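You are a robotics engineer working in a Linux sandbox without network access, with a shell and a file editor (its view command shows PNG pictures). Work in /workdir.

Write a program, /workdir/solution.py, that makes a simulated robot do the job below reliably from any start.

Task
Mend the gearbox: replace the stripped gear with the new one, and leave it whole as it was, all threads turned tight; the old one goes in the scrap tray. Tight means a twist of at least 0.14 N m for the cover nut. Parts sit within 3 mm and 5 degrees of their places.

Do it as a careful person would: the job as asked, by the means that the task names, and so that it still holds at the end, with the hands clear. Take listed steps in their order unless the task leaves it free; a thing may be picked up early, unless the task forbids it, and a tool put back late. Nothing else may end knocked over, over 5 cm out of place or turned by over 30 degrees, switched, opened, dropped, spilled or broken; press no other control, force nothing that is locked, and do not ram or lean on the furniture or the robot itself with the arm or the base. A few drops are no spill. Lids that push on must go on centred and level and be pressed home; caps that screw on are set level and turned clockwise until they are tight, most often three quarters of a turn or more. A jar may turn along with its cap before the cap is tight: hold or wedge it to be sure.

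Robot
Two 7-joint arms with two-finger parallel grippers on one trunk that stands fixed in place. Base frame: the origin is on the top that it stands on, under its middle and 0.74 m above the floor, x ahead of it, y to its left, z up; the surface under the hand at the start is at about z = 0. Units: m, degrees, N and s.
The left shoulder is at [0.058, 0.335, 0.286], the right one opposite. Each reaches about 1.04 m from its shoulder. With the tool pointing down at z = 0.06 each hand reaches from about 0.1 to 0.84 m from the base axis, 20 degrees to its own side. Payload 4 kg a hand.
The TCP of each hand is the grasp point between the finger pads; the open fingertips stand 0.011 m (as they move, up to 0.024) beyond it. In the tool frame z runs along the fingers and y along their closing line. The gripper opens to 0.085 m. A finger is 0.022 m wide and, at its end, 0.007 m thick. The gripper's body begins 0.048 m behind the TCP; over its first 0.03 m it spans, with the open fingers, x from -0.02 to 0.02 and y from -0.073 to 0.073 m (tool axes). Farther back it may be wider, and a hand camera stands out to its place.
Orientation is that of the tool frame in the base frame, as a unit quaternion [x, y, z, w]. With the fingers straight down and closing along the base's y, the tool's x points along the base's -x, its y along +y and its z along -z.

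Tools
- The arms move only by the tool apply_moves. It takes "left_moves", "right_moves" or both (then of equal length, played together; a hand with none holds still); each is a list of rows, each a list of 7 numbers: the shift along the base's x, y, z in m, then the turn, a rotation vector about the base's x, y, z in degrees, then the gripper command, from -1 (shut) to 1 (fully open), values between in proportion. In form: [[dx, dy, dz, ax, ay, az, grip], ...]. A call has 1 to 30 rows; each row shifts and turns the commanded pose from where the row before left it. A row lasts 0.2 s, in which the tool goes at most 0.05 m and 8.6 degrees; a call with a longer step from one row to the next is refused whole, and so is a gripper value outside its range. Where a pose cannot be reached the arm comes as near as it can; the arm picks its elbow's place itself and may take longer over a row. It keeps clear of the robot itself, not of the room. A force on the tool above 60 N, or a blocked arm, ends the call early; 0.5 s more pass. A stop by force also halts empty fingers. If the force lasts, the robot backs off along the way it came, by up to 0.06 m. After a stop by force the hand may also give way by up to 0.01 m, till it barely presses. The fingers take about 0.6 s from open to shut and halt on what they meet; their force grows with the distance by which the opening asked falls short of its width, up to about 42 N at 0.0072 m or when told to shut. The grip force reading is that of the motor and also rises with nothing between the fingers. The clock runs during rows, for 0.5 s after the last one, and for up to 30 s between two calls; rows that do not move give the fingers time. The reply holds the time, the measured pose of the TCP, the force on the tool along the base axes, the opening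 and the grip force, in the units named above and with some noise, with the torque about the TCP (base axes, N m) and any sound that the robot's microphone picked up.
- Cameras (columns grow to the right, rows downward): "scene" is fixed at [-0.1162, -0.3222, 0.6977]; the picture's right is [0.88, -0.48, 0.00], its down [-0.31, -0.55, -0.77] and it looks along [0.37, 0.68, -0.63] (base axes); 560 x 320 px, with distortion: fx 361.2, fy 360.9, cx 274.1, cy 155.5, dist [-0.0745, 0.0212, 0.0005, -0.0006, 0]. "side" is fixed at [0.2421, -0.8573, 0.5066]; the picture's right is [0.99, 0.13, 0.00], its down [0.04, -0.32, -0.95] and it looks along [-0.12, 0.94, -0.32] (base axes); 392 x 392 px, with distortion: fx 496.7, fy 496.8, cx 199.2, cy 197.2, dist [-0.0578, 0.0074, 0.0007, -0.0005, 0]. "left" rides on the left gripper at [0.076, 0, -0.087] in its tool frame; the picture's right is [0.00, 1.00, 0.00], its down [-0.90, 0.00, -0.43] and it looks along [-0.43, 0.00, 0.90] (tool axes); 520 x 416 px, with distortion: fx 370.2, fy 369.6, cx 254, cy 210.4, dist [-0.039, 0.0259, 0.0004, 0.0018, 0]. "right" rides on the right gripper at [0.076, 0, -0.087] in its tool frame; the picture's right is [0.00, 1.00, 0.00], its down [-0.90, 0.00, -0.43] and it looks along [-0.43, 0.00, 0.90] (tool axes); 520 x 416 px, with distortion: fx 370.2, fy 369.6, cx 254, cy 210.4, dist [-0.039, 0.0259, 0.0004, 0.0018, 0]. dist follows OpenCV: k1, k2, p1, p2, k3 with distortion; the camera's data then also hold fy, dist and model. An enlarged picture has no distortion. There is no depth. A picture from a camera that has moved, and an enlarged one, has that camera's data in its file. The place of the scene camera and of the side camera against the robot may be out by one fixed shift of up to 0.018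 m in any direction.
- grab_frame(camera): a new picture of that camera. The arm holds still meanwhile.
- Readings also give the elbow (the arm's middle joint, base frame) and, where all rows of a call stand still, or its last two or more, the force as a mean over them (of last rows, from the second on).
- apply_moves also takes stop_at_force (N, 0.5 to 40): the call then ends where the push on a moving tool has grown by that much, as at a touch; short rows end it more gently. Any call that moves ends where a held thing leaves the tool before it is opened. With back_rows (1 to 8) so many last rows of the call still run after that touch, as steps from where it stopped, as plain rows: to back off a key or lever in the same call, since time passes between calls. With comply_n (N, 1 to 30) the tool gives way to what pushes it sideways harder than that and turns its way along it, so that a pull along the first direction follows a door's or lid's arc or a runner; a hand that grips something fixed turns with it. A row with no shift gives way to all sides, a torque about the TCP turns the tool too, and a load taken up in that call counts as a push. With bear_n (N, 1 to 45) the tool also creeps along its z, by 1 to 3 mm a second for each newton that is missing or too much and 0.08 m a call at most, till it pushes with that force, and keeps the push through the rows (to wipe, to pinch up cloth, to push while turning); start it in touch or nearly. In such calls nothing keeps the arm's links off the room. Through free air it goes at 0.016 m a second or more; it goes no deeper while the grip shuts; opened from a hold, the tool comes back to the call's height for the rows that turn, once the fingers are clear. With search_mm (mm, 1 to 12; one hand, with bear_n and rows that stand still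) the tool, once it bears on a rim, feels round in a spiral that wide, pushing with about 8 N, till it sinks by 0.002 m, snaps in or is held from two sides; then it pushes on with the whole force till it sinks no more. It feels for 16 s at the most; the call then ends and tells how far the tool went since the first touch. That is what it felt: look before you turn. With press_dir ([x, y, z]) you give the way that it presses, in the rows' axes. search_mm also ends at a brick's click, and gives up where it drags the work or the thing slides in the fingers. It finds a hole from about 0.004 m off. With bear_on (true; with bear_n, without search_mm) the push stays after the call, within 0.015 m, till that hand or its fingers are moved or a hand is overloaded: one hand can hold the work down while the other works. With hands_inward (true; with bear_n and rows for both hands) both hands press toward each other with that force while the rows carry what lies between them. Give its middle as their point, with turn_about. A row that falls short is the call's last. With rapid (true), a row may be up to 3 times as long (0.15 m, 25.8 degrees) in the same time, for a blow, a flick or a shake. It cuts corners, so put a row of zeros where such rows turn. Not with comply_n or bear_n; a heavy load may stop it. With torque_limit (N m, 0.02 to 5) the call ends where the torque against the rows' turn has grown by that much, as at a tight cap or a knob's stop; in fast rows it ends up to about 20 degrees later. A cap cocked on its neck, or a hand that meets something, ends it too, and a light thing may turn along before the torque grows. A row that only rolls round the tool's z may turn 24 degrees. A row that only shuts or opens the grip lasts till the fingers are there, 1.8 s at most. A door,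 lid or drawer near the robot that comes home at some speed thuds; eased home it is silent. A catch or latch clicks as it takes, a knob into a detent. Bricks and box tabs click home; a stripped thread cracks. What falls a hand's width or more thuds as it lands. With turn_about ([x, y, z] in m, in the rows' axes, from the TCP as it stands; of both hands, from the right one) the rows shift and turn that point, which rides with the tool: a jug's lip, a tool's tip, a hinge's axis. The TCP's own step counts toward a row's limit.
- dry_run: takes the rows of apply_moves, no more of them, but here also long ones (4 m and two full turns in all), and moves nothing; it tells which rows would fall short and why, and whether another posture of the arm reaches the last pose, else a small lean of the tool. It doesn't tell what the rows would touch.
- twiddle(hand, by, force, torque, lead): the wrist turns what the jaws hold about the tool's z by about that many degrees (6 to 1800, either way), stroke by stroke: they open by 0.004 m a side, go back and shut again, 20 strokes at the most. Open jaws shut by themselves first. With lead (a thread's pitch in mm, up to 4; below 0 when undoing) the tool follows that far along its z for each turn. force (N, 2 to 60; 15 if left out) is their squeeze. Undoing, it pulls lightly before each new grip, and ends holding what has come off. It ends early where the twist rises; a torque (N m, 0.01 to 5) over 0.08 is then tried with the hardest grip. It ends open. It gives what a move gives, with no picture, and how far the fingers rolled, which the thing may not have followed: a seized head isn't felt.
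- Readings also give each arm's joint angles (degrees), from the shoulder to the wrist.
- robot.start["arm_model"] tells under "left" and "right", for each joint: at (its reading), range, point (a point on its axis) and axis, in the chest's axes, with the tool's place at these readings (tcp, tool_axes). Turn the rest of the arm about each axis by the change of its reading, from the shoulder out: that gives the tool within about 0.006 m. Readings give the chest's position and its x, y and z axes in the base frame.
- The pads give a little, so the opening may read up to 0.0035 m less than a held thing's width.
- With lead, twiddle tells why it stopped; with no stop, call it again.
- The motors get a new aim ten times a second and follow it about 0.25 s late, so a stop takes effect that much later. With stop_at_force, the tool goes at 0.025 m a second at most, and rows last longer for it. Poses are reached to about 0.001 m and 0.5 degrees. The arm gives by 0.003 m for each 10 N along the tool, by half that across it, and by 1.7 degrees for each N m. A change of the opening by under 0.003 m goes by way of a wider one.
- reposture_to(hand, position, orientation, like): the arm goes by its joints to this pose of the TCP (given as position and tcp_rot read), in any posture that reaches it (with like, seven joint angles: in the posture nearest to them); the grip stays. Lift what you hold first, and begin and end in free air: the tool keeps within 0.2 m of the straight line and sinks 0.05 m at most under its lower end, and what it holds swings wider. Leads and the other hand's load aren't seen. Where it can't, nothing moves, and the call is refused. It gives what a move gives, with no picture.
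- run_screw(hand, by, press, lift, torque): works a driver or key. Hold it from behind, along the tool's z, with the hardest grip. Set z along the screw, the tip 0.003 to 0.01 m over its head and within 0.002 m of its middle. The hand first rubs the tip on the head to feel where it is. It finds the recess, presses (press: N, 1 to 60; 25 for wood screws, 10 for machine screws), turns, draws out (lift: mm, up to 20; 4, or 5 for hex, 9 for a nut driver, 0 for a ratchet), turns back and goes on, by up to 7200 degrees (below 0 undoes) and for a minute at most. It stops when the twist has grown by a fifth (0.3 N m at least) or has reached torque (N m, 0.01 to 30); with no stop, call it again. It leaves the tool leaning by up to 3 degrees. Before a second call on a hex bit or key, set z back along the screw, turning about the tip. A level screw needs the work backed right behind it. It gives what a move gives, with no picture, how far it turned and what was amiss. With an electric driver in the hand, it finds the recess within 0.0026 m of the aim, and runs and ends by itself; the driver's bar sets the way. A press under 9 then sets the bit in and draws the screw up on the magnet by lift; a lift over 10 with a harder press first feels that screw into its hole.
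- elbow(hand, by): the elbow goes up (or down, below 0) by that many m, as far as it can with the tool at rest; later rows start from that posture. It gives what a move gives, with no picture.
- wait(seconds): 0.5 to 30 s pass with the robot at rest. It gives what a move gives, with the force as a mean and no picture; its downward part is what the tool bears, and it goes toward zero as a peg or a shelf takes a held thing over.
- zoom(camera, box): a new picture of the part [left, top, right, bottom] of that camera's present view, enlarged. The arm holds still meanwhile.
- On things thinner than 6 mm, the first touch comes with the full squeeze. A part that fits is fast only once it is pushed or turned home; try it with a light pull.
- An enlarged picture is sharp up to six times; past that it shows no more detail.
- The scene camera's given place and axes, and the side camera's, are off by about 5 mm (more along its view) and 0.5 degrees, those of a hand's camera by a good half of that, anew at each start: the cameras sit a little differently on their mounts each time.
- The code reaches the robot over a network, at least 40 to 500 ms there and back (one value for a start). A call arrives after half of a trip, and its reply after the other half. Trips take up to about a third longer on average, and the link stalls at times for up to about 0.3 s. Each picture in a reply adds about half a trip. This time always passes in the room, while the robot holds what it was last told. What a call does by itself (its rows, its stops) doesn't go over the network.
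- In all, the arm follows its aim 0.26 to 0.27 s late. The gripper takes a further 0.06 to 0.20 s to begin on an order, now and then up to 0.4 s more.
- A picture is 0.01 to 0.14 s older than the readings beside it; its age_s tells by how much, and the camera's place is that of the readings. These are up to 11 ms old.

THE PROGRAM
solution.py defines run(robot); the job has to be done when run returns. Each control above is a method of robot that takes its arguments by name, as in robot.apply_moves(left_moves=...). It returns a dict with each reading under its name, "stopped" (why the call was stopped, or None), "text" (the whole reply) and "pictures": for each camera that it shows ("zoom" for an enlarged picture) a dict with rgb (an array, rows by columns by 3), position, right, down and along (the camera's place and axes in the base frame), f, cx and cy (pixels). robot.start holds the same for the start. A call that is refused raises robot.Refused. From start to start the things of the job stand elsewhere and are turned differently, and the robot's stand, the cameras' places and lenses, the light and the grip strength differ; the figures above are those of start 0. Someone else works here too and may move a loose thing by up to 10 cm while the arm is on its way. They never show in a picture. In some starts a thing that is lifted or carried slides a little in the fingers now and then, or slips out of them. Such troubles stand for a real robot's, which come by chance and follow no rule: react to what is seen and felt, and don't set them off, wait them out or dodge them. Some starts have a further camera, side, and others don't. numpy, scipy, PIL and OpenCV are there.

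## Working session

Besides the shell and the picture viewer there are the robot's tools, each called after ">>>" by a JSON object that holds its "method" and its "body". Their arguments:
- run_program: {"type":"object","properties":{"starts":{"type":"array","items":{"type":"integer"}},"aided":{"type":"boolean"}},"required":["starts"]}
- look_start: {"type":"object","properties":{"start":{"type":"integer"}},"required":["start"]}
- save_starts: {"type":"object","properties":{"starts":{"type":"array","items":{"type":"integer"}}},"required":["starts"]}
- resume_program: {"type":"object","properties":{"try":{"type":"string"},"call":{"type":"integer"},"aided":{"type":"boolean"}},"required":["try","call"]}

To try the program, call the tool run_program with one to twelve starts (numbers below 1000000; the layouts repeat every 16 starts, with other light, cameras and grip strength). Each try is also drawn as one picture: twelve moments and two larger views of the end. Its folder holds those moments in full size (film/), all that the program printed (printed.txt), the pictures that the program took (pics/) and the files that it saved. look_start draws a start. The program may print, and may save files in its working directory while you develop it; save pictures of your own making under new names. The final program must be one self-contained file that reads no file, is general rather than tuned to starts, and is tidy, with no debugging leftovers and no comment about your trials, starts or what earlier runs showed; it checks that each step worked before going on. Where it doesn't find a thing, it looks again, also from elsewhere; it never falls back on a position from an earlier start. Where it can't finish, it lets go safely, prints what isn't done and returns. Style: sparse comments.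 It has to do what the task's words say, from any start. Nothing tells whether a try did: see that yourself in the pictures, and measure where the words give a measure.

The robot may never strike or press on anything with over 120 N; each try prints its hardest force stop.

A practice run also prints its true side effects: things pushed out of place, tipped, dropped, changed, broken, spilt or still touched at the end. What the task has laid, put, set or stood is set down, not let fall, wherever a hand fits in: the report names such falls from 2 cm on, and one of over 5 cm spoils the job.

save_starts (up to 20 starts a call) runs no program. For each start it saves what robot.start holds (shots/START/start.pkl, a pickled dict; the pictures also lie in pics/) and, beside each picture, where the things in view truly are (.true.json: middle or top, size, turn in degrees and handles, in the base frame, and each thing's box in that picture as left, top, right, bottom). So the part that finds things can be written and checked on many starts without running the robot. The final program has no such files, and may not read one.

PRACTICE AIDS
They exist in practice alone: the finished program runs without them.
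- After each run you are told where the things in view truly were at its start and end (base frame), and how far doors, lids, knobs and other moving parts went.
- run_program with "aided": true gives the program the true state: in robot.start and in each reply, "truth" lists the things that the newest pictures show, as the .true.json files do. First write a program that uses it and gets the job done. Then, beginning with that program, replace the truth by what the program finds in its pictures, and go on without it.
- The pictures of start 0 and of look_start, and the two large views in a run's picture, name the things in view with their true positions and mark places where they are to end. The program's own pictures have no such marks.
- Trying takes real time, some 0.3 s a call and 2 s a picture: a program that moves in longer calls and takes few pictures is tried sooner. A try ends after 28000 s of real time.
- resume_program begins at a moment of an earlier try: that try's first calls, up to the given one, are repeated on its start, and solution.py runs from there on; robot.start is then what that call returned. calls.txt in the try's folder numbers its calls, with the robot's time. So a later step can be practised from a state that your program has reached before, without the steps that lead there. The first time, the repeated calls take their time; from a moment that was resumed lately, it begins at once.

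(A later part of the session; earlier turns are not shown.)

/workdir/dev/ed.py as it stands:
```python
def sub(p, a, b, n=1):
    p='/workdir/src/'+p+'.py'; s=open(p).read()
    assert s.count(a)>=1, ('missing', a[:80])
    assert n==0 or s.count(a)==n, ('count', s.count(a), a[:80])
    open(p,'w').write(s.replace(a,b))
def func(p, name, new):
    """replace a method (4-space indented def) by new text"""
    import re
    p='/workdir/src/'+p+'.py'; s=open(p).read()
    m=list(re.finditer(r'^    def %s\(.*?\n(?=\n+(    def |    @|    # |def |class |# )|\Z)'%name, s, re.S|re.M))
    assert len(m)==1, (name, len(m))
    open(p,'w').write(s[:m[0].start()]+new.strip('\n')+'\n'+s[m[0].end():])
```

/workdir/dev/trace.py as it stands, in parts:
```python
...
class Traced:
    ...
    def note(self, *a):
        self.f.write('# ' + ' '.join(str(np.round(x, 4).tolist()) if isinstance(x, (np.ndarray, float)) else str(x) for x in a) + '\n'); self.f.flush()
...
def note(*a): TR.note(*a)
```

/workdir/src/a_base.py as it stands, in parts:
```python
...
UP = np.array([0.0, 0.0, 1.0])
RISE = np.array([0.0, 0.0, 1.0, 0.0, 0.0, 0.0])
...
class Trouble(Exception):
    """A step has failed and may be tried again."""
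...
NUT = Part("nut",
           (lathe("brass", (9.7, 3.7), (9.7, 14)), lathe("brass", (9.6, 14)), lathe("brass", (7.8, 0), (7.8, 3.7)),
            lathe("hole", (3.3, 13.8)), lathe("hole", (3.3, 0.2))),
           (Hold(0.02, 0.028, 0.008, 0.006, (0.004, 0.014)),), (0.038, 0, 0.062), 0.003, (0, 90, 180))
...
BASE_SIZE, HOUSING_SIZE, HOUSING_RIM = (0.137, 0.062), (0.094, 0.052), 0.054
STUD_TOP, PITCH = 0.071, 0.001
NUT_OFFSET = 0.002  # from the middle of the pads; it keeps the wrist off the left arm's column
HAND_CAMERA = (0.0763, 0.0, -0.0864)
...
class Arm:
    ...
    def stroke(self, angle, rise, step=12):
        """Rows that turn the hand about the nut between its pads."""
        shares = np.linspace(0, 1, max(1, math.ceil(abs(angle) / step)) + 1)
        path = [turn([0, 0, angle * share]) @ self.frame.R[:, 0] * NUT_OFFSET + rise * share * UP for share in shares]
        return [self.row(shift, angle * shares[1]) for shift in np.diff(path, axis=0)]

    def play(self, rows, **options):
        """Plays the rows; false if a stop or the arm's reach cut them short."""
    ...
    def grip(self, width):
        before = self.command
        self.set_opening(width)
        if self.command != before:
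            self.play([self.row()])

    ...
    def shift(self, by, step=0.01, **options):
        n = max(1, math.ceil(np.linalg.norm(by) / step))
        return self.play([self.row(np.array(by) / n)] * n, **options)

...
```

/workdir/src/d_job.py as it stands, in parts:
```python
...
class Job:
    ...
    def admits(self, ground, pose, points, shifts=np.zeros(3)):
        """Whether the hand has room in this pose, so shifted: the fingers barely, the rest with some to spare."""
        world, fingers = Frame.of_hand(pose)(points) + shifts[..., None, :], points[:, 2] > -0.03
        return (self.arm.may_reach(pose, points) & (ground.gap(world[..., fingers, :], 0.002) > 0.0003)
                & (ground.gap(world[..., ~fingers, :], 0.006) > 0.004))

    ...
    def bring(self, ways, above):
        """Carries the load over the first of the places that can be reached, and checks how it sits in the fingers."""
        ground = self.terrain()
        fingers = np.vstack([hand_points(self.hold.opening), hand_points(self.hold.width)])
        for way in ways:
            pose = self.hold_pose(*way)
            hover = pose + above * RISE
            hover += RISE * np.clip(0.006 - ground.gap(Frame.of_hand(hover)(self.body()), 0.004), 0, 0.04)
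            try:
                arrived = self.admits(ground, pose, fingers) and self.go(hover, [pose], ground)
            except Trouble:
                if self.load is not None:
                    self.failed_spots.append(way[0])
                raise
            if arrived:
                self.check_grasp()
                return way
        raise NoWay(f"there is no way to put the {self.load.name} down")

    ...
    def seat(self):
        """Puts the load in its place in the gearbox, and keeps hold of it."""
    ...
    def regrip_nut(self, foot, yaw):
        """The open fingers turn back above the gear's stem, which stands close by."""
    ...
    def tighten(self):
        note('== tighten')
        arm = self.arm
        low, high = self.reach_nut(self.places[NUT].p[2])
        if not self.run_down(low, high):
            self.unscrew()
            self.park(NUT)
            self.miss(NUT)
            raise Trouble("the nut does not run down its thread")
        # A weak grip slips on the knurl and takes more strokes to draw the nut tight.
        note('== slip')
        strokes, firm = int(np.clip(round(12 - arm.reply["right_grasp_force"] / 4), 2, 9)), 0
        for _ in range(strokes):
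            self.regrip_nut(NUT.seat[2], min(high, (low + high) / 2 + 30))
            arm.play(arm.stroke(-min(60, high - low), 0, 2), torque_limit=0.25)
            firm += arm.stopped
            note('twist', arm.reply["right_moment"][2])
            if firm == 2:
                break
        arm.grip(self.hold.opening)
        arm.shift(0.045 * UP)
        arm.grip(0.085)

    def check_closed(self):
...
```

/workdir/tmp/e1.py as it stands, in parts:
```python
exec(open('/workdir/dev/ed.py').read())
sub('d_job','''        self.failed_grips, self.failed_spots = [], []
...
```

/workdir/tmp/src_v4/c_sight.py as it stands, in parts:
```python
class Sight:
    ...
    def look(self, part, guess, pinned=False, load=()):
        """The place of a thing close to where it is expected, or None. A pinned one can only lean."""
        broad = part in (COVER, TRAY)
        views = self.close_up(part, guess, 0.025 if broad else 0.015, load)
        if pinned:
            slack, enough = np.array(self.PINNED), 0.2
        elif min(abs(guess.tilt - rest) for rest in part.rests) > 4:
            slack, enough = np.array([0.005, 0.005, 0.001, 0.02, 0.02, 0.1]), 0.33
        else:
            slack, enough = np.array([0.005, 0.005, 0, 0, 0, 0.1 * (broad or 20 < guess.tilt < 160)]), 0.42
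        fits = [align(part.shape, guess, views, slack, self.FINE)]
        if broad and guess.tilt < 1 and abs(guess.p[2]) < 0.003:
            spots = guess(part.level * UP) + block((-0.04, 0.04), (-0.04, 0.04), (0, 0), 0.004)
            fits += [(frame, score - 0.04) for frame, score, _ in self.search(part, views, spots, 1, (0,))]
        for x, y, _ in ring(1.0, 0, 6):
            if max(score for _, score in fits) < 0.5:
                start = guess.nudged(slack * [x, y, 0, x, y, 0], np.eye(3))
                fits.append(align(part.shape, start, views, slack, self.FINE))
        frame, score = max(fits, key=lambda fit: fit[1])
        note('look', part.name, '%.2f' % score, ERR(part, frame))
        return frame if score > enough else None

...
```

```bash
cd /workdir && for r in 024_start2 028_start1 023_start2; do echo == $r; sed -E 's/E\[[^]]*\]//' runs/$r/log.txt | sed -n '8,$p' | cut -c1-150 | head -58; done; grep -l wedge dev/*.py
```

```text
== 024_start2
7 app2 t19.2 [161.3 227.2 86.4] y-150.2 l0.0 F[0.2, 0.1, -0.5] M[0.0, 0.03, -0.01] w27.5 g0  
8 app1 t20.2 [160.4 227.7 88.9] y-150.1 l0.1 F[-0.3, -0.5, -0.3] M[0.0, -0.01, -0.02] w27.5 g0  
9 app1 t21.4 [160.4 227.7 88.6] y-150.1 l0.1 F[-0.1, -0.3, -0.9] M[0.02, 0.0, 0.0] w20.0 g20  
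10 app20 t26.2 [158.0 228.7 89.2] y-209.8 l-0.1 F[-1.4, -1.3, 0.1] M[-0.05, 0.02, 0.13] w20.0 g21  nut[160, 228, 69] y-100 t0 
11 app1 t27.4 [159.8 228.7 90.1] y-209.9 l-0.1 F[0.2, -0.3, -1.5] M[0.01, 0.02, 0.01] w28.3 g0  
12 app3 t28.7 [159.1 229.4 120.2] y-209.9 l-0.1 F[0.1, -0.3, 0.0] M[0.0, -0.01, -0.01] w28.3 g0  forme[213, -192, 20] y-88 t0 
# wedge 0.0135 0.004
13 app6 t30.7 [182.6 231.8 118.3] y-169.8 l-0.0 F[0.1, -0.1, -0.3] M[0.0, -0.01, -0.02] w28.3 g0  forme[125, -192, 20] y-90 t0 
14 app1 t32.1 [182.3 231.7 118.2] y-169.9 l-0.0 F[0.4, -0.5, -0.4] M[-0.03, -0.02, -0.03] w13.9 g0  
15 app2 t33.2 [180.6 232.7 89.1] y-169.9 l-0.0 F[-0.7, 0.9, 0.9] M[-0.02, 0.0, 0.01] w13.9 g0  
16 app1 t34.2 [182.9 232.4 89.3] y-169.9 l-0.0 F[0.2, -0.2, 0.9] M[-0.03, 0.03, -0.05] w13.9 g0  
17 app9 t37.2 [177.5 230.8 87.7] y-169.9 l-0.0 F[1.2, 0.7, 1.0] M[0.01, 0.0, -0.01] w14.4 g1 stop=3 stopped in row 9 (right hand): the force on the to
18 app3 t38.6 [177.4 230.7 87.7] y-170.0 l0.2 F[2.8, 1.2, -1.7] M[0.01, -0.07, 0.0] w14.4 g1  
19 app3 t40.0 [177.3 230.6 87.7] y-170.0 l0.3 F[4.7, 1.7, -1.1] M[0.03, -0.12, -0.09] w14.4 g0  
20 app10 t42.8 [176.9 226.1 87.7] y-185.0 l0.7 F[5.9, 1.2, 0.4] M[0.04, -0.16, 0.03] w15.3 g2  forme[37, -192, 20] y-92 t0 
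21 app10 t45.5 [176.4 221.4 87.6] y-200.4 l0.5 F[5.1, -1.2, 0.1] M[-0.03, -0.11, 0.0] w15.1 g1  
22 app8 t47.2 [178.5 220.5 87.3] y-200.1 l0.1 F[-0.1, -1.0, 0.3] M[0.01, -0.01, 0.01] w14.4 g0  stopped in row 5 (right hand): the held thing left the
23 app3 t48.6 [178.7 220.9 117.8] y-200.1 l0.1 F[-0.9, -0.3, 0.7] M[0.03, -0.01, -0.01] w14.4 g0  
# wedge 0.012 0.006
24 app4 t50.2 [182.8 232.9 119.0] y-169.9 l0.1 F[-0.3, -0.1, 0.4] M[0.0, 0.01, -0.02] w14.4 g0  forme[125, -192, 20] y-90 t0 
25 app1 t51.7 [182.7 232.7 119.0] y-170.0 l0.1 F[-0.1, 0.6, 0.0] M[-0.02, 0.0, -0.01] w12.3 g0  
26 app1 t52.7 [183.5 232.2 89.6] y-170.0 l0.1 F[-1.0, 0.8, 0.1] M[-0.03, -0.03, 0.0] w12.3 g0  
27 app1 t53.6 [182.3 232.2 88.2] y-170.0 l0.1 F[-0.4, 0.6, -0.2] M[0.01, 0.0, -0.02] w12.3 g0  
28 app9 t56.1 [178.2 230.7 88.2] y-170.0 l0.2 F[0.6, 0.7, -0.1] M[-0.01, -0.02, 0.0] w12.9 g1 stop=3 stopped in row 9 (right hand): the force on the t
29 app4 t57.7 [178.0 230.6 88.2] y-170.1 l0.4 F[4.8, 1.4, -1.1] M[0.05, -0.1, -0.03] w12.9 g0  
30 app4 t59.9 [177.7 230.6 88.3] y-170.1 l0.6 F[8.3, 2.3, -0.5] M[0.0, -0.15, -0.02] w13.2 g2  
31 app10 t62.6 [178.1 225.9 88.4] y-185.3 l0.6 F[7.3, -0.7, 0.4] M[0.01, -0.15, 0.0] w13.2 g2  forme[37, -192, 20] y-92 t0 
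32 app10 t66.0 [168.5 224.7 88.0] y-199.7 l-0.1 F[-1.2, 1.8, 0.0] M[0.02, 0.02, 0.02] w20.1 g17  nut[160, 228, 69] y-101 t0 
33 app8 t68.4 [185.1 219.1 88.3] y-199.9 l0.1 F[-0.6, -0.3, -0.3] M[0.02, -0.02, 0.05] w11.6 g0  nut[160, 228, 69] y-100 t0 stopped in row 8 (right ha
34 app3 t69.7 [184.4 219.9 117.8] y-199.9 l0.1 F[0.2, 0.4, 1.0] M[0.0, -0.01, 0.04] w11.6 g0  
# wedge 0.0105 0.008
35 app4 t71.3 [184.3 232.6 117.7] y-170.0 l-0.4 F[1.4, -0.4, -0.6] M[0.02, 0.06, -0.03] w11.6 g0  forme[125, -192, 20] y-90 t0 
36 app1 t72.3 [183.6 232.6 118.0] y-170.2 l-0.5 F[-0.3, -0.3, 0.5] M[0.03, 0.04, 0.03] w11.6 g0  
37 app1 t73.2 [183.6 232.4 87.2] y-170.2 l-0.3 F[-0.3, -0.9, 0.3] M[0.01, 0.03, 0.02] w11.6 g0  
38 app1 t74.2 [183.1 232.5 88.2] y-170.2 l-0.2 F[0.4, 0.5, -0.2] M[0.02, -0.01, 0.01] w11.6 g0  
39 app9 t76.5 [179.6 231.0 88.5] y-170.4 l0.0 F[2.0, 0.8, -0.5] M[0.03, -0.06, -0.03] w7.8 g2 stop=3 stopped in row 8 (right hand): the force on the t
40 app5 t78.3 [179.4 231.0 88.5] y-170.6 l0.5 F[6.3, -0.8, 0.0] M[0.0, -0.11, -0.03] w7.6 g1  
41 app5 t80.1 [179.3 230.9 88.6] y-170.5 l0.5 F[10.6, 2.9, -1.2] M[0.07, -0.21, 0.0] w7.6 g1  
42 app10 t82.9 [178.8 225.9 89.2] y-185.4 l0.6 F[10.4, 0.0, 0.6] M[0.01, -0.2, 0.04] w10.8 g1  forme[37, -192, 20] y-92 t0 
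43 app10 t85.7 [177.8 221.2 88.6] y-200.4 l0.5 F[10.7, -4.9, -0.4] M[-0.1, -0.17, 0.02] w10.3 g0  
44 app8 t88.0 [185.6 218.7 89.7] y-200.0 l-0.2 F[0.3, 0.6, 0.1] M[-0.03, 0.01, 0.01] w9.7 g0  
45 app3 t89.4 [186.1 219.3 120.1] y-200.0 l-0.2 F[-0.7, 0.9, 0.9] M[-0.01, -0.01, -0.03] w9.7 g0  
# wedge 0.009 0.009
46 app4 t91.0 [182.5 233.1 119.7] y-169.7 l-0.3 F[-1.1, -0.3, 0.7] M[0.0, -0.01, 0.03] w9.7 g0  forme[125, -192, 20] y-90 t0 
47 app1 t92.0 [182.4 233.0 119.8] y-169.9 l-0.3 F[-0.5, 0.5, 1.0] M[0.03, -0.02, -0.01] w9.7 g0  
48 app1 t93.0 [182.7 231.1 88.9] y-170.0 l-0.3 F[0.3, -0.6, 0.1] M[0.02, -0.02, -0.02] w9.7 g0  
49 app9 t95.2 [179.4 231.0 88.2] y-170.0 l-0.1 F[1.0, 0.7, 0.7] M[0.01, -0.03, -0.01] w9.3 g0 stop=3 stopped in row 7 (right hand): the force on the t
50 app5 t97.5 [179.6 232.8 88.6] y-170.0 l0.4 F[7.4, 2.2, -0.3] M[0.04, -0.11, 0.04] w9.3 g0  
51 app5 t99.2 [178.7 231.1 88.5] y-170.2 l0.7 F[11.0, 3.4, 1.6] M[0.09, -0.21, 0.04] w9.8 g0  
52 app10 t102.0 [179.6 225.1 88.6] y-185.2 l0.5 F[12.6, -2.4, 1.0] M[-0.06, -0.2, -0.01] w8.2 g0  forme[37, -192, 20] y-92 t0 
53 app10 t104.8 [178.5 221.2 88.8] y-200.0 l0.5 F[12.2, -2.1, -0.2] M[-0.02, -0.23, 0.04] w8.2 g0  
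54 app8 t107.2 [183.7 218.6 88.6] y-199.8 l-0.1 F[-0.4, -0.3, -0.7] M[0.04, -0.01, -0.02] w8.2 g0  
55 app3 t108.5 [184.2 218.6 118.5] y-199.7 l-0.1 F[-0.8, 0.0, 0.3] M[0.05, 0.03, -0.05] w8.2 g0  
56 app1 t109.7 [183.6 217.9 118.5] y-199.7 l-0.1 F[0.4, 0.6, 0.9] M[-0.01, 0.03, -0.04] w28.2 g0  
57 app2 t110.9 [183.6 217.5 138.2] y-199.7 l-0.1 F[0.4, -0.3, -0.6] M[0.03, 0.02, -0.01] w28.2 g0  forme[125, -192, 20] y-90 t0 
== 028_start1
7 app1 t19.9 [159.3 226.7 100.4] y-150.0 l-0.1 F[-0.4, -1.0, 1.7] M[0.05, 0.02, 0.02] w11.7 g0  
8 app1 t20.9 [159.9 228.0 102.0] y-150.0 l0.0 F[0.1, 0.6, -0.2] M[0.01, -0.01, -0.01] w11.7 g0  
9 app14 t24.4 [159.0 229.7 99.6] y-149.9 l0.4 F[-1.7, 2.5, 43.4] M[-0.15, -0.03, -0.08] w13.4 g3 bear=45,comp=1.5 
10 app14 t28.0 [159.7 230.4 99.6] y-163.8 l-0.1 F[2.1, 3.6, 43.3] M[-0.02, 0.01, 0.17] w13.4 g3 bear=45,comp=1.5 nut[160, 228, 69] y-101 t0 
11 app14 t31.6 [160.4 230.5 99.8] y-177.7 l-0.3 F[1.2, 4.7, 43.9] M[0.02, -0.08, 0.2] w13.6 g2 bear=45,comp=1.5 nut[160, 228, 69] y-102 t0 
12 app3 t33.1 [160.4 228.3 100.5] y-178.0 l-0.4 F[0.3, 0.0, 0.9] M[-0.02, -0.01, -0.02] w11.5 g0  stopped in row 3 (right hand): the held thing left t
13 app1 t34.3 [160.5 228.4 100.3] y-178.0 l-0.4 F[-0.6, 0.2, 0.2] M[-0.04, 0.01, 0.01] w27.6 g0  
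# press 0.012
14 app1 t35.6 [160.5 228.5 100.5] y-178.0 l-0.4 F[-0.6, -0.4, 0.5] M[0.03, -0.04, -0.03] w11.8 g0  
15 app4 t37.1 [159.1 227.8 101.9] y-149.9 l-0.1 F[-0.7, 0.4, 0.2] M[-0.01, -0.02, -0.03] w11.8 g0  
16 app1 t38.3 [160.6 228.2 102.0] y-150.1 l-0.1 F[0.6, 0.2, -0.1] M[-0.02, 0.03, -0.01] w11.8 g0  
17 app14 t41.9 [159.5 229.2 99.9] y-150.1 l0.1 F[-0.6, 1.3, 43.8] M[-0.08, 0.0, -0.13] w12.9 g2 bear=45,comp=1.5 
18 app14 t45.5 [160.3 229.9 99.8] y-163.8 l-0.0 F[0.5, 2.9, 46.3] M[-0.07, -0.06, 0.18] w13.2 g3 bear=45,comp=1.5 nut[160, 228, 69] y-103 t0 
19 app14 t49.1 [160.9 229.8 99.9] y-177.8 l-0.6 F[1.9, 2.7, 45.9] M[-0.1, -0.11, 0.27] w13.6 g3 bear=45,comp=1.5 nut[160, 227, 69] y-104 t0 
20 app3 t50.6 [160.3 228.1 100.7] y-178.3 l-0.6 F[-0.7, 0.4, 0.9] M[0.01, 0.04, 0.0] w11.8 g0  nut[160, 228, 69] y-104 t0 stopped in row 3 (right hand
21 app1 t51.8 [160.8 227.7 100.4] y-178.3 l-0.6 F[-0.1, -0.5, -0.2] M[-0.02, -0.06, -0.02] w28.0 g0  
# press 0.012
22 app1 t53.0 [160.8 227.7 100.8] y-178.3 l-0.6 F[-0.6, 0.3, 0.8] M[0.01, -0.02, 0.03] w12.0 g0  
23 app4 t54.7 [160.7 227.5 101.5] y-150.0 l0.2 F[0.3, -0.6, 0.2] M[0.0, 0.02, 0.0] w12.0 g0  
24 app1 t55.7 [159.4 228.2 101.9] y-150.1 l0.2 F[-0.1, 0.0, 0.2] M[-0.02, -0.03, -0.03] w12.0 g0  
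25 app14 t59.9 [158.7 224.6 65.2] y-149.8 l-0.4 F[0.8, 8.4, 3.9] M[-0.05, 0.02, 0.02] w82.9 g0 bear=45,comp=1.5 spind[160, 172, 57] y-90 t0 strip[160,
26 app14 t63.5 [162.0 226.6 45.9] y-161.3 l-2.0 F[1.9, 2.9, 44.3] M[-0.39, 0.26, 1.42] w89.8 g0 bear=45,comp=1.5 strip[160, 197, 46] y-87 t2 
27 app14 t67.0 [165.8 226.3 45.3] y-172.4 l-5.5 F[6.0, 5.5, 44.5] M[-0.2, 0.23, 2.59] w89.9 g0 bear=45,comp=1.5 spind[159, 173, 57] y-90 t3 strip[160,
28 app3 t68.4 [167.7 225.5 47.4] y-176.4 l-5.6 F[12.6, 23.3, 4.6] M[-0.23, 0.35, 0.57] w87.9 g0  spind[158, 173, 57] y-91 t4 cover[159, 190, 58] y-92 
29 app1 t75.4 [169.3 222.0 53.2] y-176.7 l-5.3 F[-0.3, -10.3, 9.0] M[0.02, -0.11, 0.05] w65.7 g8  spind[159, 172, 57] y-91 t3 nut[160, 228, 69] y-105 
# press 0.012
30 app1 t81.2 [169.3 222.0 53.1] y-176.7 l-5.3 F[0.2, -11.4, 9.5] M[0.01, -0.12, 0.1] w65.7 g7  
31 app5 t83.0 [151.0 222.7 92.5] y-151.0 l0.0 F[-0.4, 15.4, -6.3] M[0.31, 0.04, 0.1] w20.2 g15  spind[159, 173, 57] y-91 t2 cover[159, 190, 58] y-91 t
32 app2 t84.1 [151.0 222.8 93.3] y-150.7 l-0.9 F[-7.7, 9.8, -13.6] M[0.09, 0.28, 0.11] w20.2 g22  
33 app1 t85.2 [151.4 223.1 97.1] y-150.7 l-1.8 F[-14.6, 5.0, -15.2] M[0.06, 0.47, 0.02] w20.2 g22  
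34 app1 t86.2 [151.9 223.4 97.8] y-150.5 l-2.5 F[-21.9, 0.1, -17.1] M[-0.06, 0.61, -0.05] w20.2 g21  nut[160, 228, 69] y-101 t0 
35 app1 t87.2 [171.8 226.6 110.7] y-151.3 l-0.3 F[0.8, -0.6, -0.3] M[0.02, 0.0, 0.0] w11.7 g0  stopped in row 1 (right hand): the held thing left the 
36 app14 t90.9 [170.4 230.2 98.3] y-151.0 l-1.8 F[0.8, 1.2, 44.5] M[0.1, 0.28, 0.0] w16.7 g12 bear=45,comp=1.5 
37 app14 t94.5 [171.1 227.8 97.6] y-164.5 l-4.3 F[2.6, -2.3, 44.3] M[0.14, 0.13, 0.27] w18.6 g16 bear=45,comp=1.5 cover[159, 190, 58] y-92 t0 nut[160,
38 app14 t98.1 [170.7 224.3 97.2] y-178.4 l-5.5 F[2.6, -5.1, 43.0] M[0.25, 0.13, 0.29] w19.6 g17 bear=45,comp=1.5 nut[160, 228, 69] y-105 t0 
39 app3 t99.7 [170.6 221.1 99.5] y-179.1 l-5.4 F[0.3, -0.5, 2.5] M[-0.02, 0.0, 0.03] w10.6 g0  stopped in row 3 (right hand): the held thing left the 
40 app1 t100.9 [170.8 220.9 99.0] y-179.2 l-5.4 F[-0.2, 0.1, -0.5] M[0.0, -0.02, 0.0] w27.7 g0  
== 023_start2
7 app1 t19.0 [160.8 227.9 88.3] y-149.7 l-0.1 F[-0.6, -0.8, 0.3] M[-0.03, 0.02, 0.01] w27.4 g0  
8 app1 t20.2 [160.0 227.9 88.4] y-149.6 l-0.1 F[-0.6, -0.6, 0.3] M[0.12, -0.03, 0.05] w19.9 g21  
9 app5 t22.0 [159.9 228.0 88.4] y-149.7 l-0.1 F[2.8, -0.4, -8.2] M[-0.01, -0.04, 0.01] w19.9 g21  
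10 app5 t23.8 [159.9 228.0 88.5] y-149.7 l-0.2 F[1.8, -0.7, -10.7] M[0.05, -0.04, -0.05] w19.9 g21  
11 app5 t25.5 [159.7 227.6 90.5] y-149.7 l-0.0 F[3.9, -1.1, -13.9] M[0.0, -0.04, 0.0] w19.9 g21  
12 app5 t27.3 [159.4 227.7 92.7] y-149.7 l-0.1 F[1.5, 0.2, -14.1] M[-0.02, -0.07, -0.01] w19.9 g20  
13 app5 t29.1 [159.2 227.4 95.5] y-149.7 l-0.1 F[1.2, -1.0, -12.8] M[-0.01, -0.06, -0.02] w19.9 g21  
# plain
14 app1 t31.6 [159.2 227.6 95.7] y-149.7 l0.0 F[-0.3, -0.7, 0.8] M[0.01, 0.0, -0.03] w28.2 g0  
15 app1 t32.5 [158.6 230.1 95.6] y-150.3 l-0.3 F[0.1, -0.6, -1.3] M[0.01, 0.01, 0.02] w28.2 g0  
16 app1 t33.5 [160.9 228.0 87.6] y-149.8 l0.2 F[0.1, 0.3, 0.2] M[0.05, 0.02, 0.02] w28.2 g0  
17 app1 t34.5 [159.3 227.6 89.0] y-149.7 l0.2 F[0.4, -0.2, 0.1] M[0.0, -0.01, 0.02] w28.2 g0  
18 app1 t35.5 [160.0 228.6 87.5] y-150.2 l-0.3 F[0.2, -0.5, 0.7] M[0.03, 0.0, 0.0] w28.2 g0  
19 app1 t36.5 [159.6 227.9 88.6] y-150.2 l0.3 F[-1.4, 0.3, -0.4] M[-0.05, -0.05, 0.0] w28.2 g0  
20 app1 t37.8 [159.9 227.7 88.2] y-150.2 l0.4 F[-0.8, 1.5, 0.3] M[0.04, 0.04, 0.0] w20.0 g21  
21 app20 t42.6 [160.9 227.0 88.4] y-210.0 l0.3 F[-2.2, -3.0, 1.6] M[-0.05, 0.05, 0.09] w20.0 g21  nut[160, 228, 69] y-100 t0 
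22 app20 t47.4 [160.1 227.2 88.3] y-269.8 l-0.1 F[-2.5, -1.0, 0.7] M[-0.02, 0.02, 0.14] w20.0 g21  nut[160, 228, 69] y-101 t0 
# impact
23 app1 t48.5 [161.6 227.7 89.3] y-270.0 l0.2 F[0.6, 0.0, 0.5] M[0.0, -0.01, -0.01] w33.9 g0  
24 app21 t53.5 [158.5 227.2 88.5] y-110.0 l0.1 F[1.0, 0.5, 0.1] M[-0.04, 0.0, 0.02] w33.9 g0  strip[160, 197, 46] y-111 t0 
25 app1 t54.5 [159.9 227.3 88.6] y-110.1 l-0.3 F[0.6, 1.1, 0.4] M[0.01, 0.0, 0.0] w33.9 g0  
26 app30 t61.3 [159.8 228.9 87.9] y-260.0 l-0.2 F[-0.5, 0.4, 0.1] M[0.0, 0.03, -0.01] w28.5 g0  nut[160, 228, 69] y-102 t0 
# impact
27 app1 t62.4 [159.6 228.5 88.7] y-260.0 l-0.2 F[0.5, 0.1, -0.5] M[-0.02, -0.04, 0.02] w34.4 g0  
28 app19 t67.0 [160.0 227.2 88.8] y-110.0 l0.2 F[0.1, -0.1, -0.9] M[0.04, 0.04, -0.01] w34.4 g0  strip[160, 197, 46] y-127 t0 
29 app30 t73.8 [159.2 227.9 88.6] y-259.9 l0.0 F[-0.4, -0.7, 0.9] M[0.01, 0.04, 0.02] w28.4 g0  nut[160, 228, 69] y-103 t0 
# pry
30 app1 t74.8 [159.6 227.7 89.0] y-259.7 l0.0 F[-0.4, -0.6, -0.2] M[-0.01, 0.02, -0.02] w28.4 g0  
31 app14 t78.4 [159.8 228.0 89.2] y-150.2 l0.1 F[-0.1, 1.0, -0.1] M[0.02, 0.02, -0.03] w28.4 g0  
32 app1 t79.3 [159.7 227.7 90.4] y-150.3 l0.1 F[0.8, 0.0, 0.5] M[-0.02, 0.02, -0.01] w28.4 g0  
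33 app1 t80.7 [159.9 227.5 90.3] y-149.9 l0.0 F[0.5, -2.4, 0.7] M[0.09, 0.09, 0.01] w20.0 g21  
34 app2 t82.1 [160.5 226.6 89.9] y-149.7 l0.3 F[-1.1, 0.3, -1.0] M[-0.13, -0.07, -0.03] w20.1 g21 turn=[0, 0, -0.02] 
35 app2 t83.3 [161.0 225.9 89.8] y-150.1 l0.0 F[-0.7, 1.6, 0.4] M[-0.18, -0.19, 0.06] w20.9 g21 turn=[0, 0, -0.02] 
36 app2 t84.5 [161.4 224.8 90.0] y-150.0 l0.2 F[0.7, 0.4, 0.1] M[-0.11, -0.08, 0.01] w21.5 g21 turn=[0, 0, -0.02] 
37 app15 t88.2 [160.5 224.3 91.1] y-179.8 l0.2 F[2.3, -2.8, 0.0] M[-0.19, -0.07, 0.06] w20.9 g21 turn=[-0.0013999999999999846, 0.0032000000000000084, 
38 app1 t89.4 [160.8 225.8 91.4] y-179.9 l-0.1 F[-0.3, 1.6, 1.6] M[-0.04, 0.0, -0.03] w34.3 g0  
39 apply_moves REFUSED row 1 steps farther than a row can; nothing moved
# Traceback (most recent call last):
  File "solution.py", line 704, in run
    try: _run(TR)
         ~~~~^^^^
  File "solution.py", line 647, in run
    a.grip(0.034); a.follow([P+[0,0,0.03,0,0]])
                   ~~~~~~~~^^^^^^^^^^^^^^^^^^^^
  File "solution.py", line 203, in follow
    if self.play(rows[k:k + 30], **options):
       ~~~~~~~~~^^^^^^^^^^^^^^^^^^^^^^^^^^^
  File "solution.py", line 177, in play
    self.reply = self.robot.apply_moves(right_moves=np.array(rows, float).tolist(), **options)
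                 ~~~~~~~~~~~~~~~~~~~~~~^^^^^^^^^^^^^^^^^^^^^^^^^^^^^^^^^^^^^^^^^^^^^^^^^^^^^^^
  File "solution.py", line 676, in call
    try: r = fn(**k)
             ~~^^^^^
           ~~~~~~~~~~~~^^
dev/e17.py
```

```bash
cd /workdir && python3 - <<'E'
exec(open('/workdir/dev/ed.py').read())
sub('d_job','''        # A weak grip slips on the knurl and takes more strokes to draw the nut tight.
        note('== slip')
        strokes, firm = int(np.clip(round(12 - arm.reply["right_grasp_force"] / 4), 2, 9)), 0
        for _ in range(strokes):
            self.regrip_nut(NUT.seat[2], min(high, (low + high) / 2 + 30))
            arm.play(arm.stroke(-min(60, high - low), 0, 2), torque_limit=0.25)
            firm += arm.stopped
            note('twist', arm.reply["right_moment"][2])
            if firm == 2:
                break
        arm.grip(self.hold.opening)
        arm.shift(0.045 * UP)
        arm.grip(0.085)
''','''        # The pads slip on the knurl; the weaker the grip, the more strokes it takes to draw the nut tight.
        note('== slip')
        twists = []
        for _ in range(int(np.clip(round(14 - arm.reply["right_grasp_force"] / 4), 3, 10))):
            self.regrip_nut(NUT.seat[2], min(high, (low + high) / 2 + 30))
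            arm.play(arm.stroke(-min(60, high - low), 0, 2), torque_limit=MOST_TWIST)
            twists.append(MOST_TWIST if arm.stopped else arm.reply["right_moment"][2])
            note('twist', arm.reply["right_moment"][2])
        arm.grip(self.hold.opening)
        arm.shift(0.045 * UP)
        arm.grip(0.085)
        if np.mean(twists) < 0.03:
            raise Trouble("the nut does not come tight")
        print(f"The nut took {len(twists)} last strokes at about {np.mean(twists):.2f} N m.")
''')
sub('a_base','STUD_TOP, PITCH = 0.071, 0.001\n','STUD_TOP, PITCH, MOST_TWIST = 0.071, 0.001, 0.35\n')
sub('d_job','arrived = self.admits(ground, pose, fingers) and','arrived = self.admits(ground, pose + 0.001 * RISE, fingers) and')
sub('c_sight','''            slack, enough = np.array([0.005, 0.005, 0, 0, 0, 0.1 * (broad or 20 < guess.tilt < 160)]), 0.42''','''            lying = 20 < guess.tilt < 160
            slack, enough = np.array([0.005, 0.005, 0, 0, 0, 0.1 * (broad or lying)]), 0.36 if lying else 0.42''')
E
grep -n "DROP\|look cover\|inspect cover" runs/052_start74/log.txt runs/052_start72/log.txt | cut -c1-140; cat dev/pv.py
```

```text
runs/052_start74/log.txt:137:126 pic look cover
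runs/052_start74/log.txt:138:# look cover 0.59 err [-0.7, -0.0, -0.0] t0/0
runs/052_start74/log.txt:152:# DROP [54 61 11] y131 t15
runs/052_start74/log.txt:167:150 pic inspect cover
runs/052_start74/log.txt:169:152 pic inspect cover
runs/052_start74/log.txt:171:154 pic inspect cover
runs/052_start74/log.txt:176:157 pic inspect cover
runs/052_start74/log.txt:179:160 pic inspect cover
runs/052_start74/log.txt:182:163 pic inspect cover
runs/052_start74/log.txt:183:# inspect cover 0.70 err [-1.1, -0.3, 0.9] t14/15 
runs/052_start74/log.txt:203:179 pic inspect cover
runs/052_start74/log.txt:205:181 pic inspect cover
runs/052_start74/log.txt:207:183 pic inspect cover
runs/052_start74/log.txt:212:186 pic inspect cover
runs/052_start74/log.txt:215:189 pic inspect cover
runs/052_start74/log.txt:218:192 pic inspect cover
runs/052_start74/log.txt:219:# inspect cover 0.73 err [-0.9, -0.2, 0.0] t0/0 
runs/052_start74/log.txt:226:198 pic look cover
runs/052_start74/log.txt:227:# look cover 0.74 err [-1.0, 0.1, -0.0] t0/0
runs/052_start74/log.txt:245:# DROP [ 60 -48  10] y-114 t14
runs/052_start74/log.txt:257:223 pic inspect cover
runs/052_start74/log.txt:259:225 pic inspect cover
runs/052_start74/log.txt:261:227 pic inspect cover
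runs/052_start74/log.txt:266:230 pic inspect cover
runs/052_start74/log.txt:270:234 pic inspect cover
runs/052_start74/log.txt:275:239 pic inspect cover
runs/052_start74/log.txt:276:# inspect cover 0.65 err [-0.8, 0.3, 1.2] t12/14 
runs/052_start74/log.txt:297:256 pic inspect cover
runs/052_start74/log.txt:299:258 pic inspect cover
runs/052_start74/log.txt:301:260 pic inspect cover
runs/052_start74/log.txt:306:263 pic inspect cover
runs/052_start74/log.txt:309:266 pic inspect cover
runs/052_start74/log.txt:312:269 pic inspect cover
runs/052_start74/log.txt:313:# inspect cover 0.70 err [-0.1, 0.1, 0.0] t0/0 
runs/052_start74/log.txt:333:285 pic inspect cover
runs/052_start74/log.txt:335:287 pic inspect cover
runs/052_start74/log.txt:337:289 pic inspect cover
runs/052_start74/log.txt:342:292 pic inspect cover
runs/052_start74/log.txt:345:295 pic inspect cover
runs/052_start74/log.txt:350:300 pic inspect cover
runs/052_start74/log.txt:351:# inspect cover 0.75 err [-0.8, -0.4, 0.0] t0/0 
runs/052_start74/log.txt:361:309 pic look cover
runs/052_start74/log.txt:362:# look cover 0.71 err [-1.3, -0.8, 0.0] t0/0
runs/052_start74/log.txt:380:# DROP [-97  41   4] y-124 t180
runs/052_start74/log.txt:396:338 pic inspect cover
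runs/052_start74/log.txt:398:340 pic inspect cover
runs/052_start74/log.txt:400:342 pic inspect cover
runs/052_start74/log.txt:412:352 pic inspect cover
runs/052_start74/log.txt:431:371 pic inspect cover
runs/052_start74/log.txt:434:374 pic inspect cover
runs/052_start74/log.txt:435:# inspect cover 0.69 err [-0.5, -0.6, 0.0] t1/180 
runs/052_start74/log.txt:443:381 pic look cover
runs/052_start74/log.txt:444:# look cover 0.67 err [-0.5, -0.9, -0.0] t0/180
runs/052_start74/log.txt:462:# DROP [-87  28   4] y-112 t180
runs/052_start74/log.txt:482:414 pic inspect cover
runs/052_start74/log.txt:484:416 pic inspect cover
runs/052_start74/log.txt:486:418 pic inspect cover
runs/052_start74/log.txt:498:428 pic inspect cover
runs/052_start74/log.txt:525:455 pic inspect cover
runs/052_start74/log.txt:532:462 pic inspect cover
runs/052_start74/log.txt:533:# inspect cover 0.70 err [-0.5, -0.4, 0.0] t1/180 
runs/052_start74/log.txt:548:476 pic look cover
runs/052_start74/log.txt:549:# look cover 0.71 err [-0.7, -0.5, 0.0] t0/180
runs/052_start74/log.txt:567:# DROP [-66  38   4] y-83 t180
runs/052_start74/log.txt:583:505 pic inspect cover
runs/052_start74/log.txt:585:507 pic inspect cover
runs/052_start74/log.txt:587:509 pic inspect cover
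runs/052_start74/log.txt:592:512 pic inspect cover
runs/052_start74/log.txt:606:525 pic inspect cover
runs/052_start74/log.txt:615:534 pic inspect cover
runs/052_start74/log.txt:616:# inspect cover 0.66 err [-0.2, -0.1, 0.0] t0/180 
runs/052_start74/log.txt:654:567 pic inspect cover
runs/052_start74/log.txt:656:569 pic inspect cover
runs/052_start74/log.txt:658:571 pic inspect cover
runs/052_start74/log.txt:663:574 pic inspect cover
runs/052_start74/log.txt:677:587 pic inspect cover
runs/052_start74/log.txt:686:596 pic inspect cover
runs/052_start74/log.txt:687:# inspect cover 0.65 err [-0.4, -0.1, 0.0] t0/180 
runs/052_start74/log.txt:726:631 pic inspect cover
runs/052_start74/log.txt:728:633 pic inspect cover
runs/052_start74/log.txt:730:635 pic inspect cover
runs/052_start74/log.txt:735:638 pic inspect cover
runs/052_start74/log.txt:747:649 pic inspect cover
runs/052_start74/log.txt:757:659 pic inspect cover
runs/052_start74/log.txt:758:# inspect cover 0.65 err [-0.2, -0.0, 0.0] t0/180 
runs/052_start74/log.txt:810:706 pic inspect cover
runs/052_start74/log.txt:812:708 pic inspect cover
runs/052_start74/log.txt:814:710 pic inspect cover
runs/052_start74/log.txt:819:713 pic inspect cover
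runs/052_start74/log.txt:830:724 pic inspect cover
runs/052_start74/log.txt:838:731 pic inspect cover
runs/052_start74/log.txt:839:# inspect cover 0.67 err [-0.2, -0.1, 0.0] t0/180 
runs/052_start72/log.txt:122:111 pic look cover
runs/052_start72/log.txt:123:# look cover 0.59 err [-0.2, -0.0, -0.0] t0/0
runs/052_start72/log.txt:135:# DROP [-137   52    4] y-99 t180
runs/052_start72/log.txt:150:133 pic inspect cover
runs/052_start72/log.txt:152:135 pic inspect cover
runs/052_start72/log.txt:154:137 pic inspect cover
runs/052_start72/log.txt:166:147 pic inspect cover
runs/052_start72/log.txt:205:186 pic inspect cover
runs/052_start72/log.txt:213:194 pic inspect cover
runs/052_start72/log.txt:214:# inspect cover 0.67 err [-0.3, -0.8, 0.0] t1/180 
runs/052_start72/log.txt:259:235 pic inspect cover
runs/052_start72/log.txt:261:237 pic inspect cover
runs/052_start72/log.txt:263:239 pic inspect cover
runs/052_start72/log.txt:268:242 pic inspect cover
runs/052_start72/log.txt:278:252 pic inspect cover
runs/052_start72/log.txt:288:262 pic inspect cover
runs/052_start72/log.txt:289:# inspect cover 0.71 err [-0.8, -0.0, 0.0] t1/180 
runs/052_start72/log.txt:296:268 pic look cover
runs/052_start72/log.txt:297:# look cover 0.71 err [-0.5, -0.1, -0.0] t0/180
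runs/052_start72/log.txt:314:# DROP [95 57  4] y-90 t0
runs/052_start72/log.txt:330:296 pic inspect cover
runs/052_start72/log.txt:332:298 pic inspect cover
runs/052_start72/log.txt:334:300 pic inspect cover
runs/052_start72/log.txt:339:303 pic inspect cover
runs/052_start72/log.txt:342:306 pic inspect cover
runs/052_start72/log.txt:345:309 pic inspect cover
runs/052_start72/log.txt:346:# inspect cover 0.74 err [-0.3, 0.2, 0.0] t0/0 
runs/052_start72/log.txt:366:325 pic inspect cover
runs/052_start72/log.txt:368:327 pic inspect cover
runs/052_start72/log.txt:370:329 pic inspect cover
runs/052_start72/log.txt:375:332 pic inspect cover
runs/052_start72/log.txt:378:335 pic inspect cover
runs/052_start72/log.txt:382:339 pic inspect cover
runs/052_start72/log.txt:383:# inspect cover 0.75 err [0.1, 0.0, 0.0] t0/0 
runs/052_start72/log.txt:404:356 pic inspect cover
runs/052_start72/log.txt:406:358 pic inspect cover
runs/052_start72/log.txt:408:360 pic inspect cover
runs/052_start72/log.txt:413:363 pic inspect cover
runs/052_start72/log.txt:416:366 pic inspect cover
runs/052_start72/log.txt:419:369 pic inspect cover
runs/052_start72/log.txt:420:# inspect cover 0.72 err [-0.1, -0.2, 0.0] t1/0 
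runs/052_start72/log.txt:440:385 pic inspect cover
runs/052_start72/log.txt:442:387 pic inspect cover
runs/052_start72/log.txt:444:389 pic inspect cover
runs/052_start72/log.txt:449:392 pic inspect cover
runs/052_start72/log.txt:452:395 pic inspect cover
runs/052_start72/log.txt:455:398 pic inspect cover
runs/052_start72/log.txt:456:# inspect cover 0.74 err [-0.5, -0.6, 0.0] t0/0 
import sys, pickle, glob, cv2, numpy as np
def load(run):
    out=[]
    with open(f'/workdir/runs/{run}/pics.pkl','rb') as f:
        while True:
            try: p=pickle.load(f)
            except Exception: break
            out.append(p)
    return out
def rgb(p): return cv2.imdecode(p['png'],cv2.IMREAD_COLOR)
def sheet(ims, cols, w, path='/workdir/tmp/a.png', labels=None):
    h=int(w*0.8); rows=(len(ims)+cols-1)//cols
    S=np.zeros((rows*h,cols*w,3),np.uint8)
    for i,im in enumerate(ims):
        if im.ndim==2: im=np.dstack([im]*3)
        s=min(w/im.shape[1],h/im.shape[0]); im=cv2.resize(im,None,fx=s,fy=s,interpolation=cv2.INTER_AREA)[:h,:w]
        im=np.ascontiguousarray(im)
        if labels: cv2.putText(im,str(labels[i]),(3,13),0,0.42,(255,255,0),1)
        S[i//cols*h:i//cols*h+im.shape[0], i%cols*w:i%cols*w+im.shape[1]]=im
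    cv2.imwrite(path,S[...,::-1])
if __name__=='__main__':
    cols,w=int(sys.argv[1]),int(sys.argv[2]); ims=[];lab=[]
    for d in sorted(glob.glob('/workdir/runs/'+sys.argv[3])):
        run=d.split('/')[-1]
        for p in load(run):
            if len(sys.argv)==4 or any(a==str(p['n']) or (not a.isdigit() and p['tag'].startswith(a)) for a in sys.argv[4:]):
                ims.append(rgb(p)); lab.append(f"{run[4:].replace('start','s')} {p['n']} {p['tag']}")
    sheet(ims,cols,w,labels=lab); print(len(ims))
```

```bash
cd /workdir && python3 dev/pv.py 3 480 '052_start74' 186 189 198 352 371 381
```

```text
6
```

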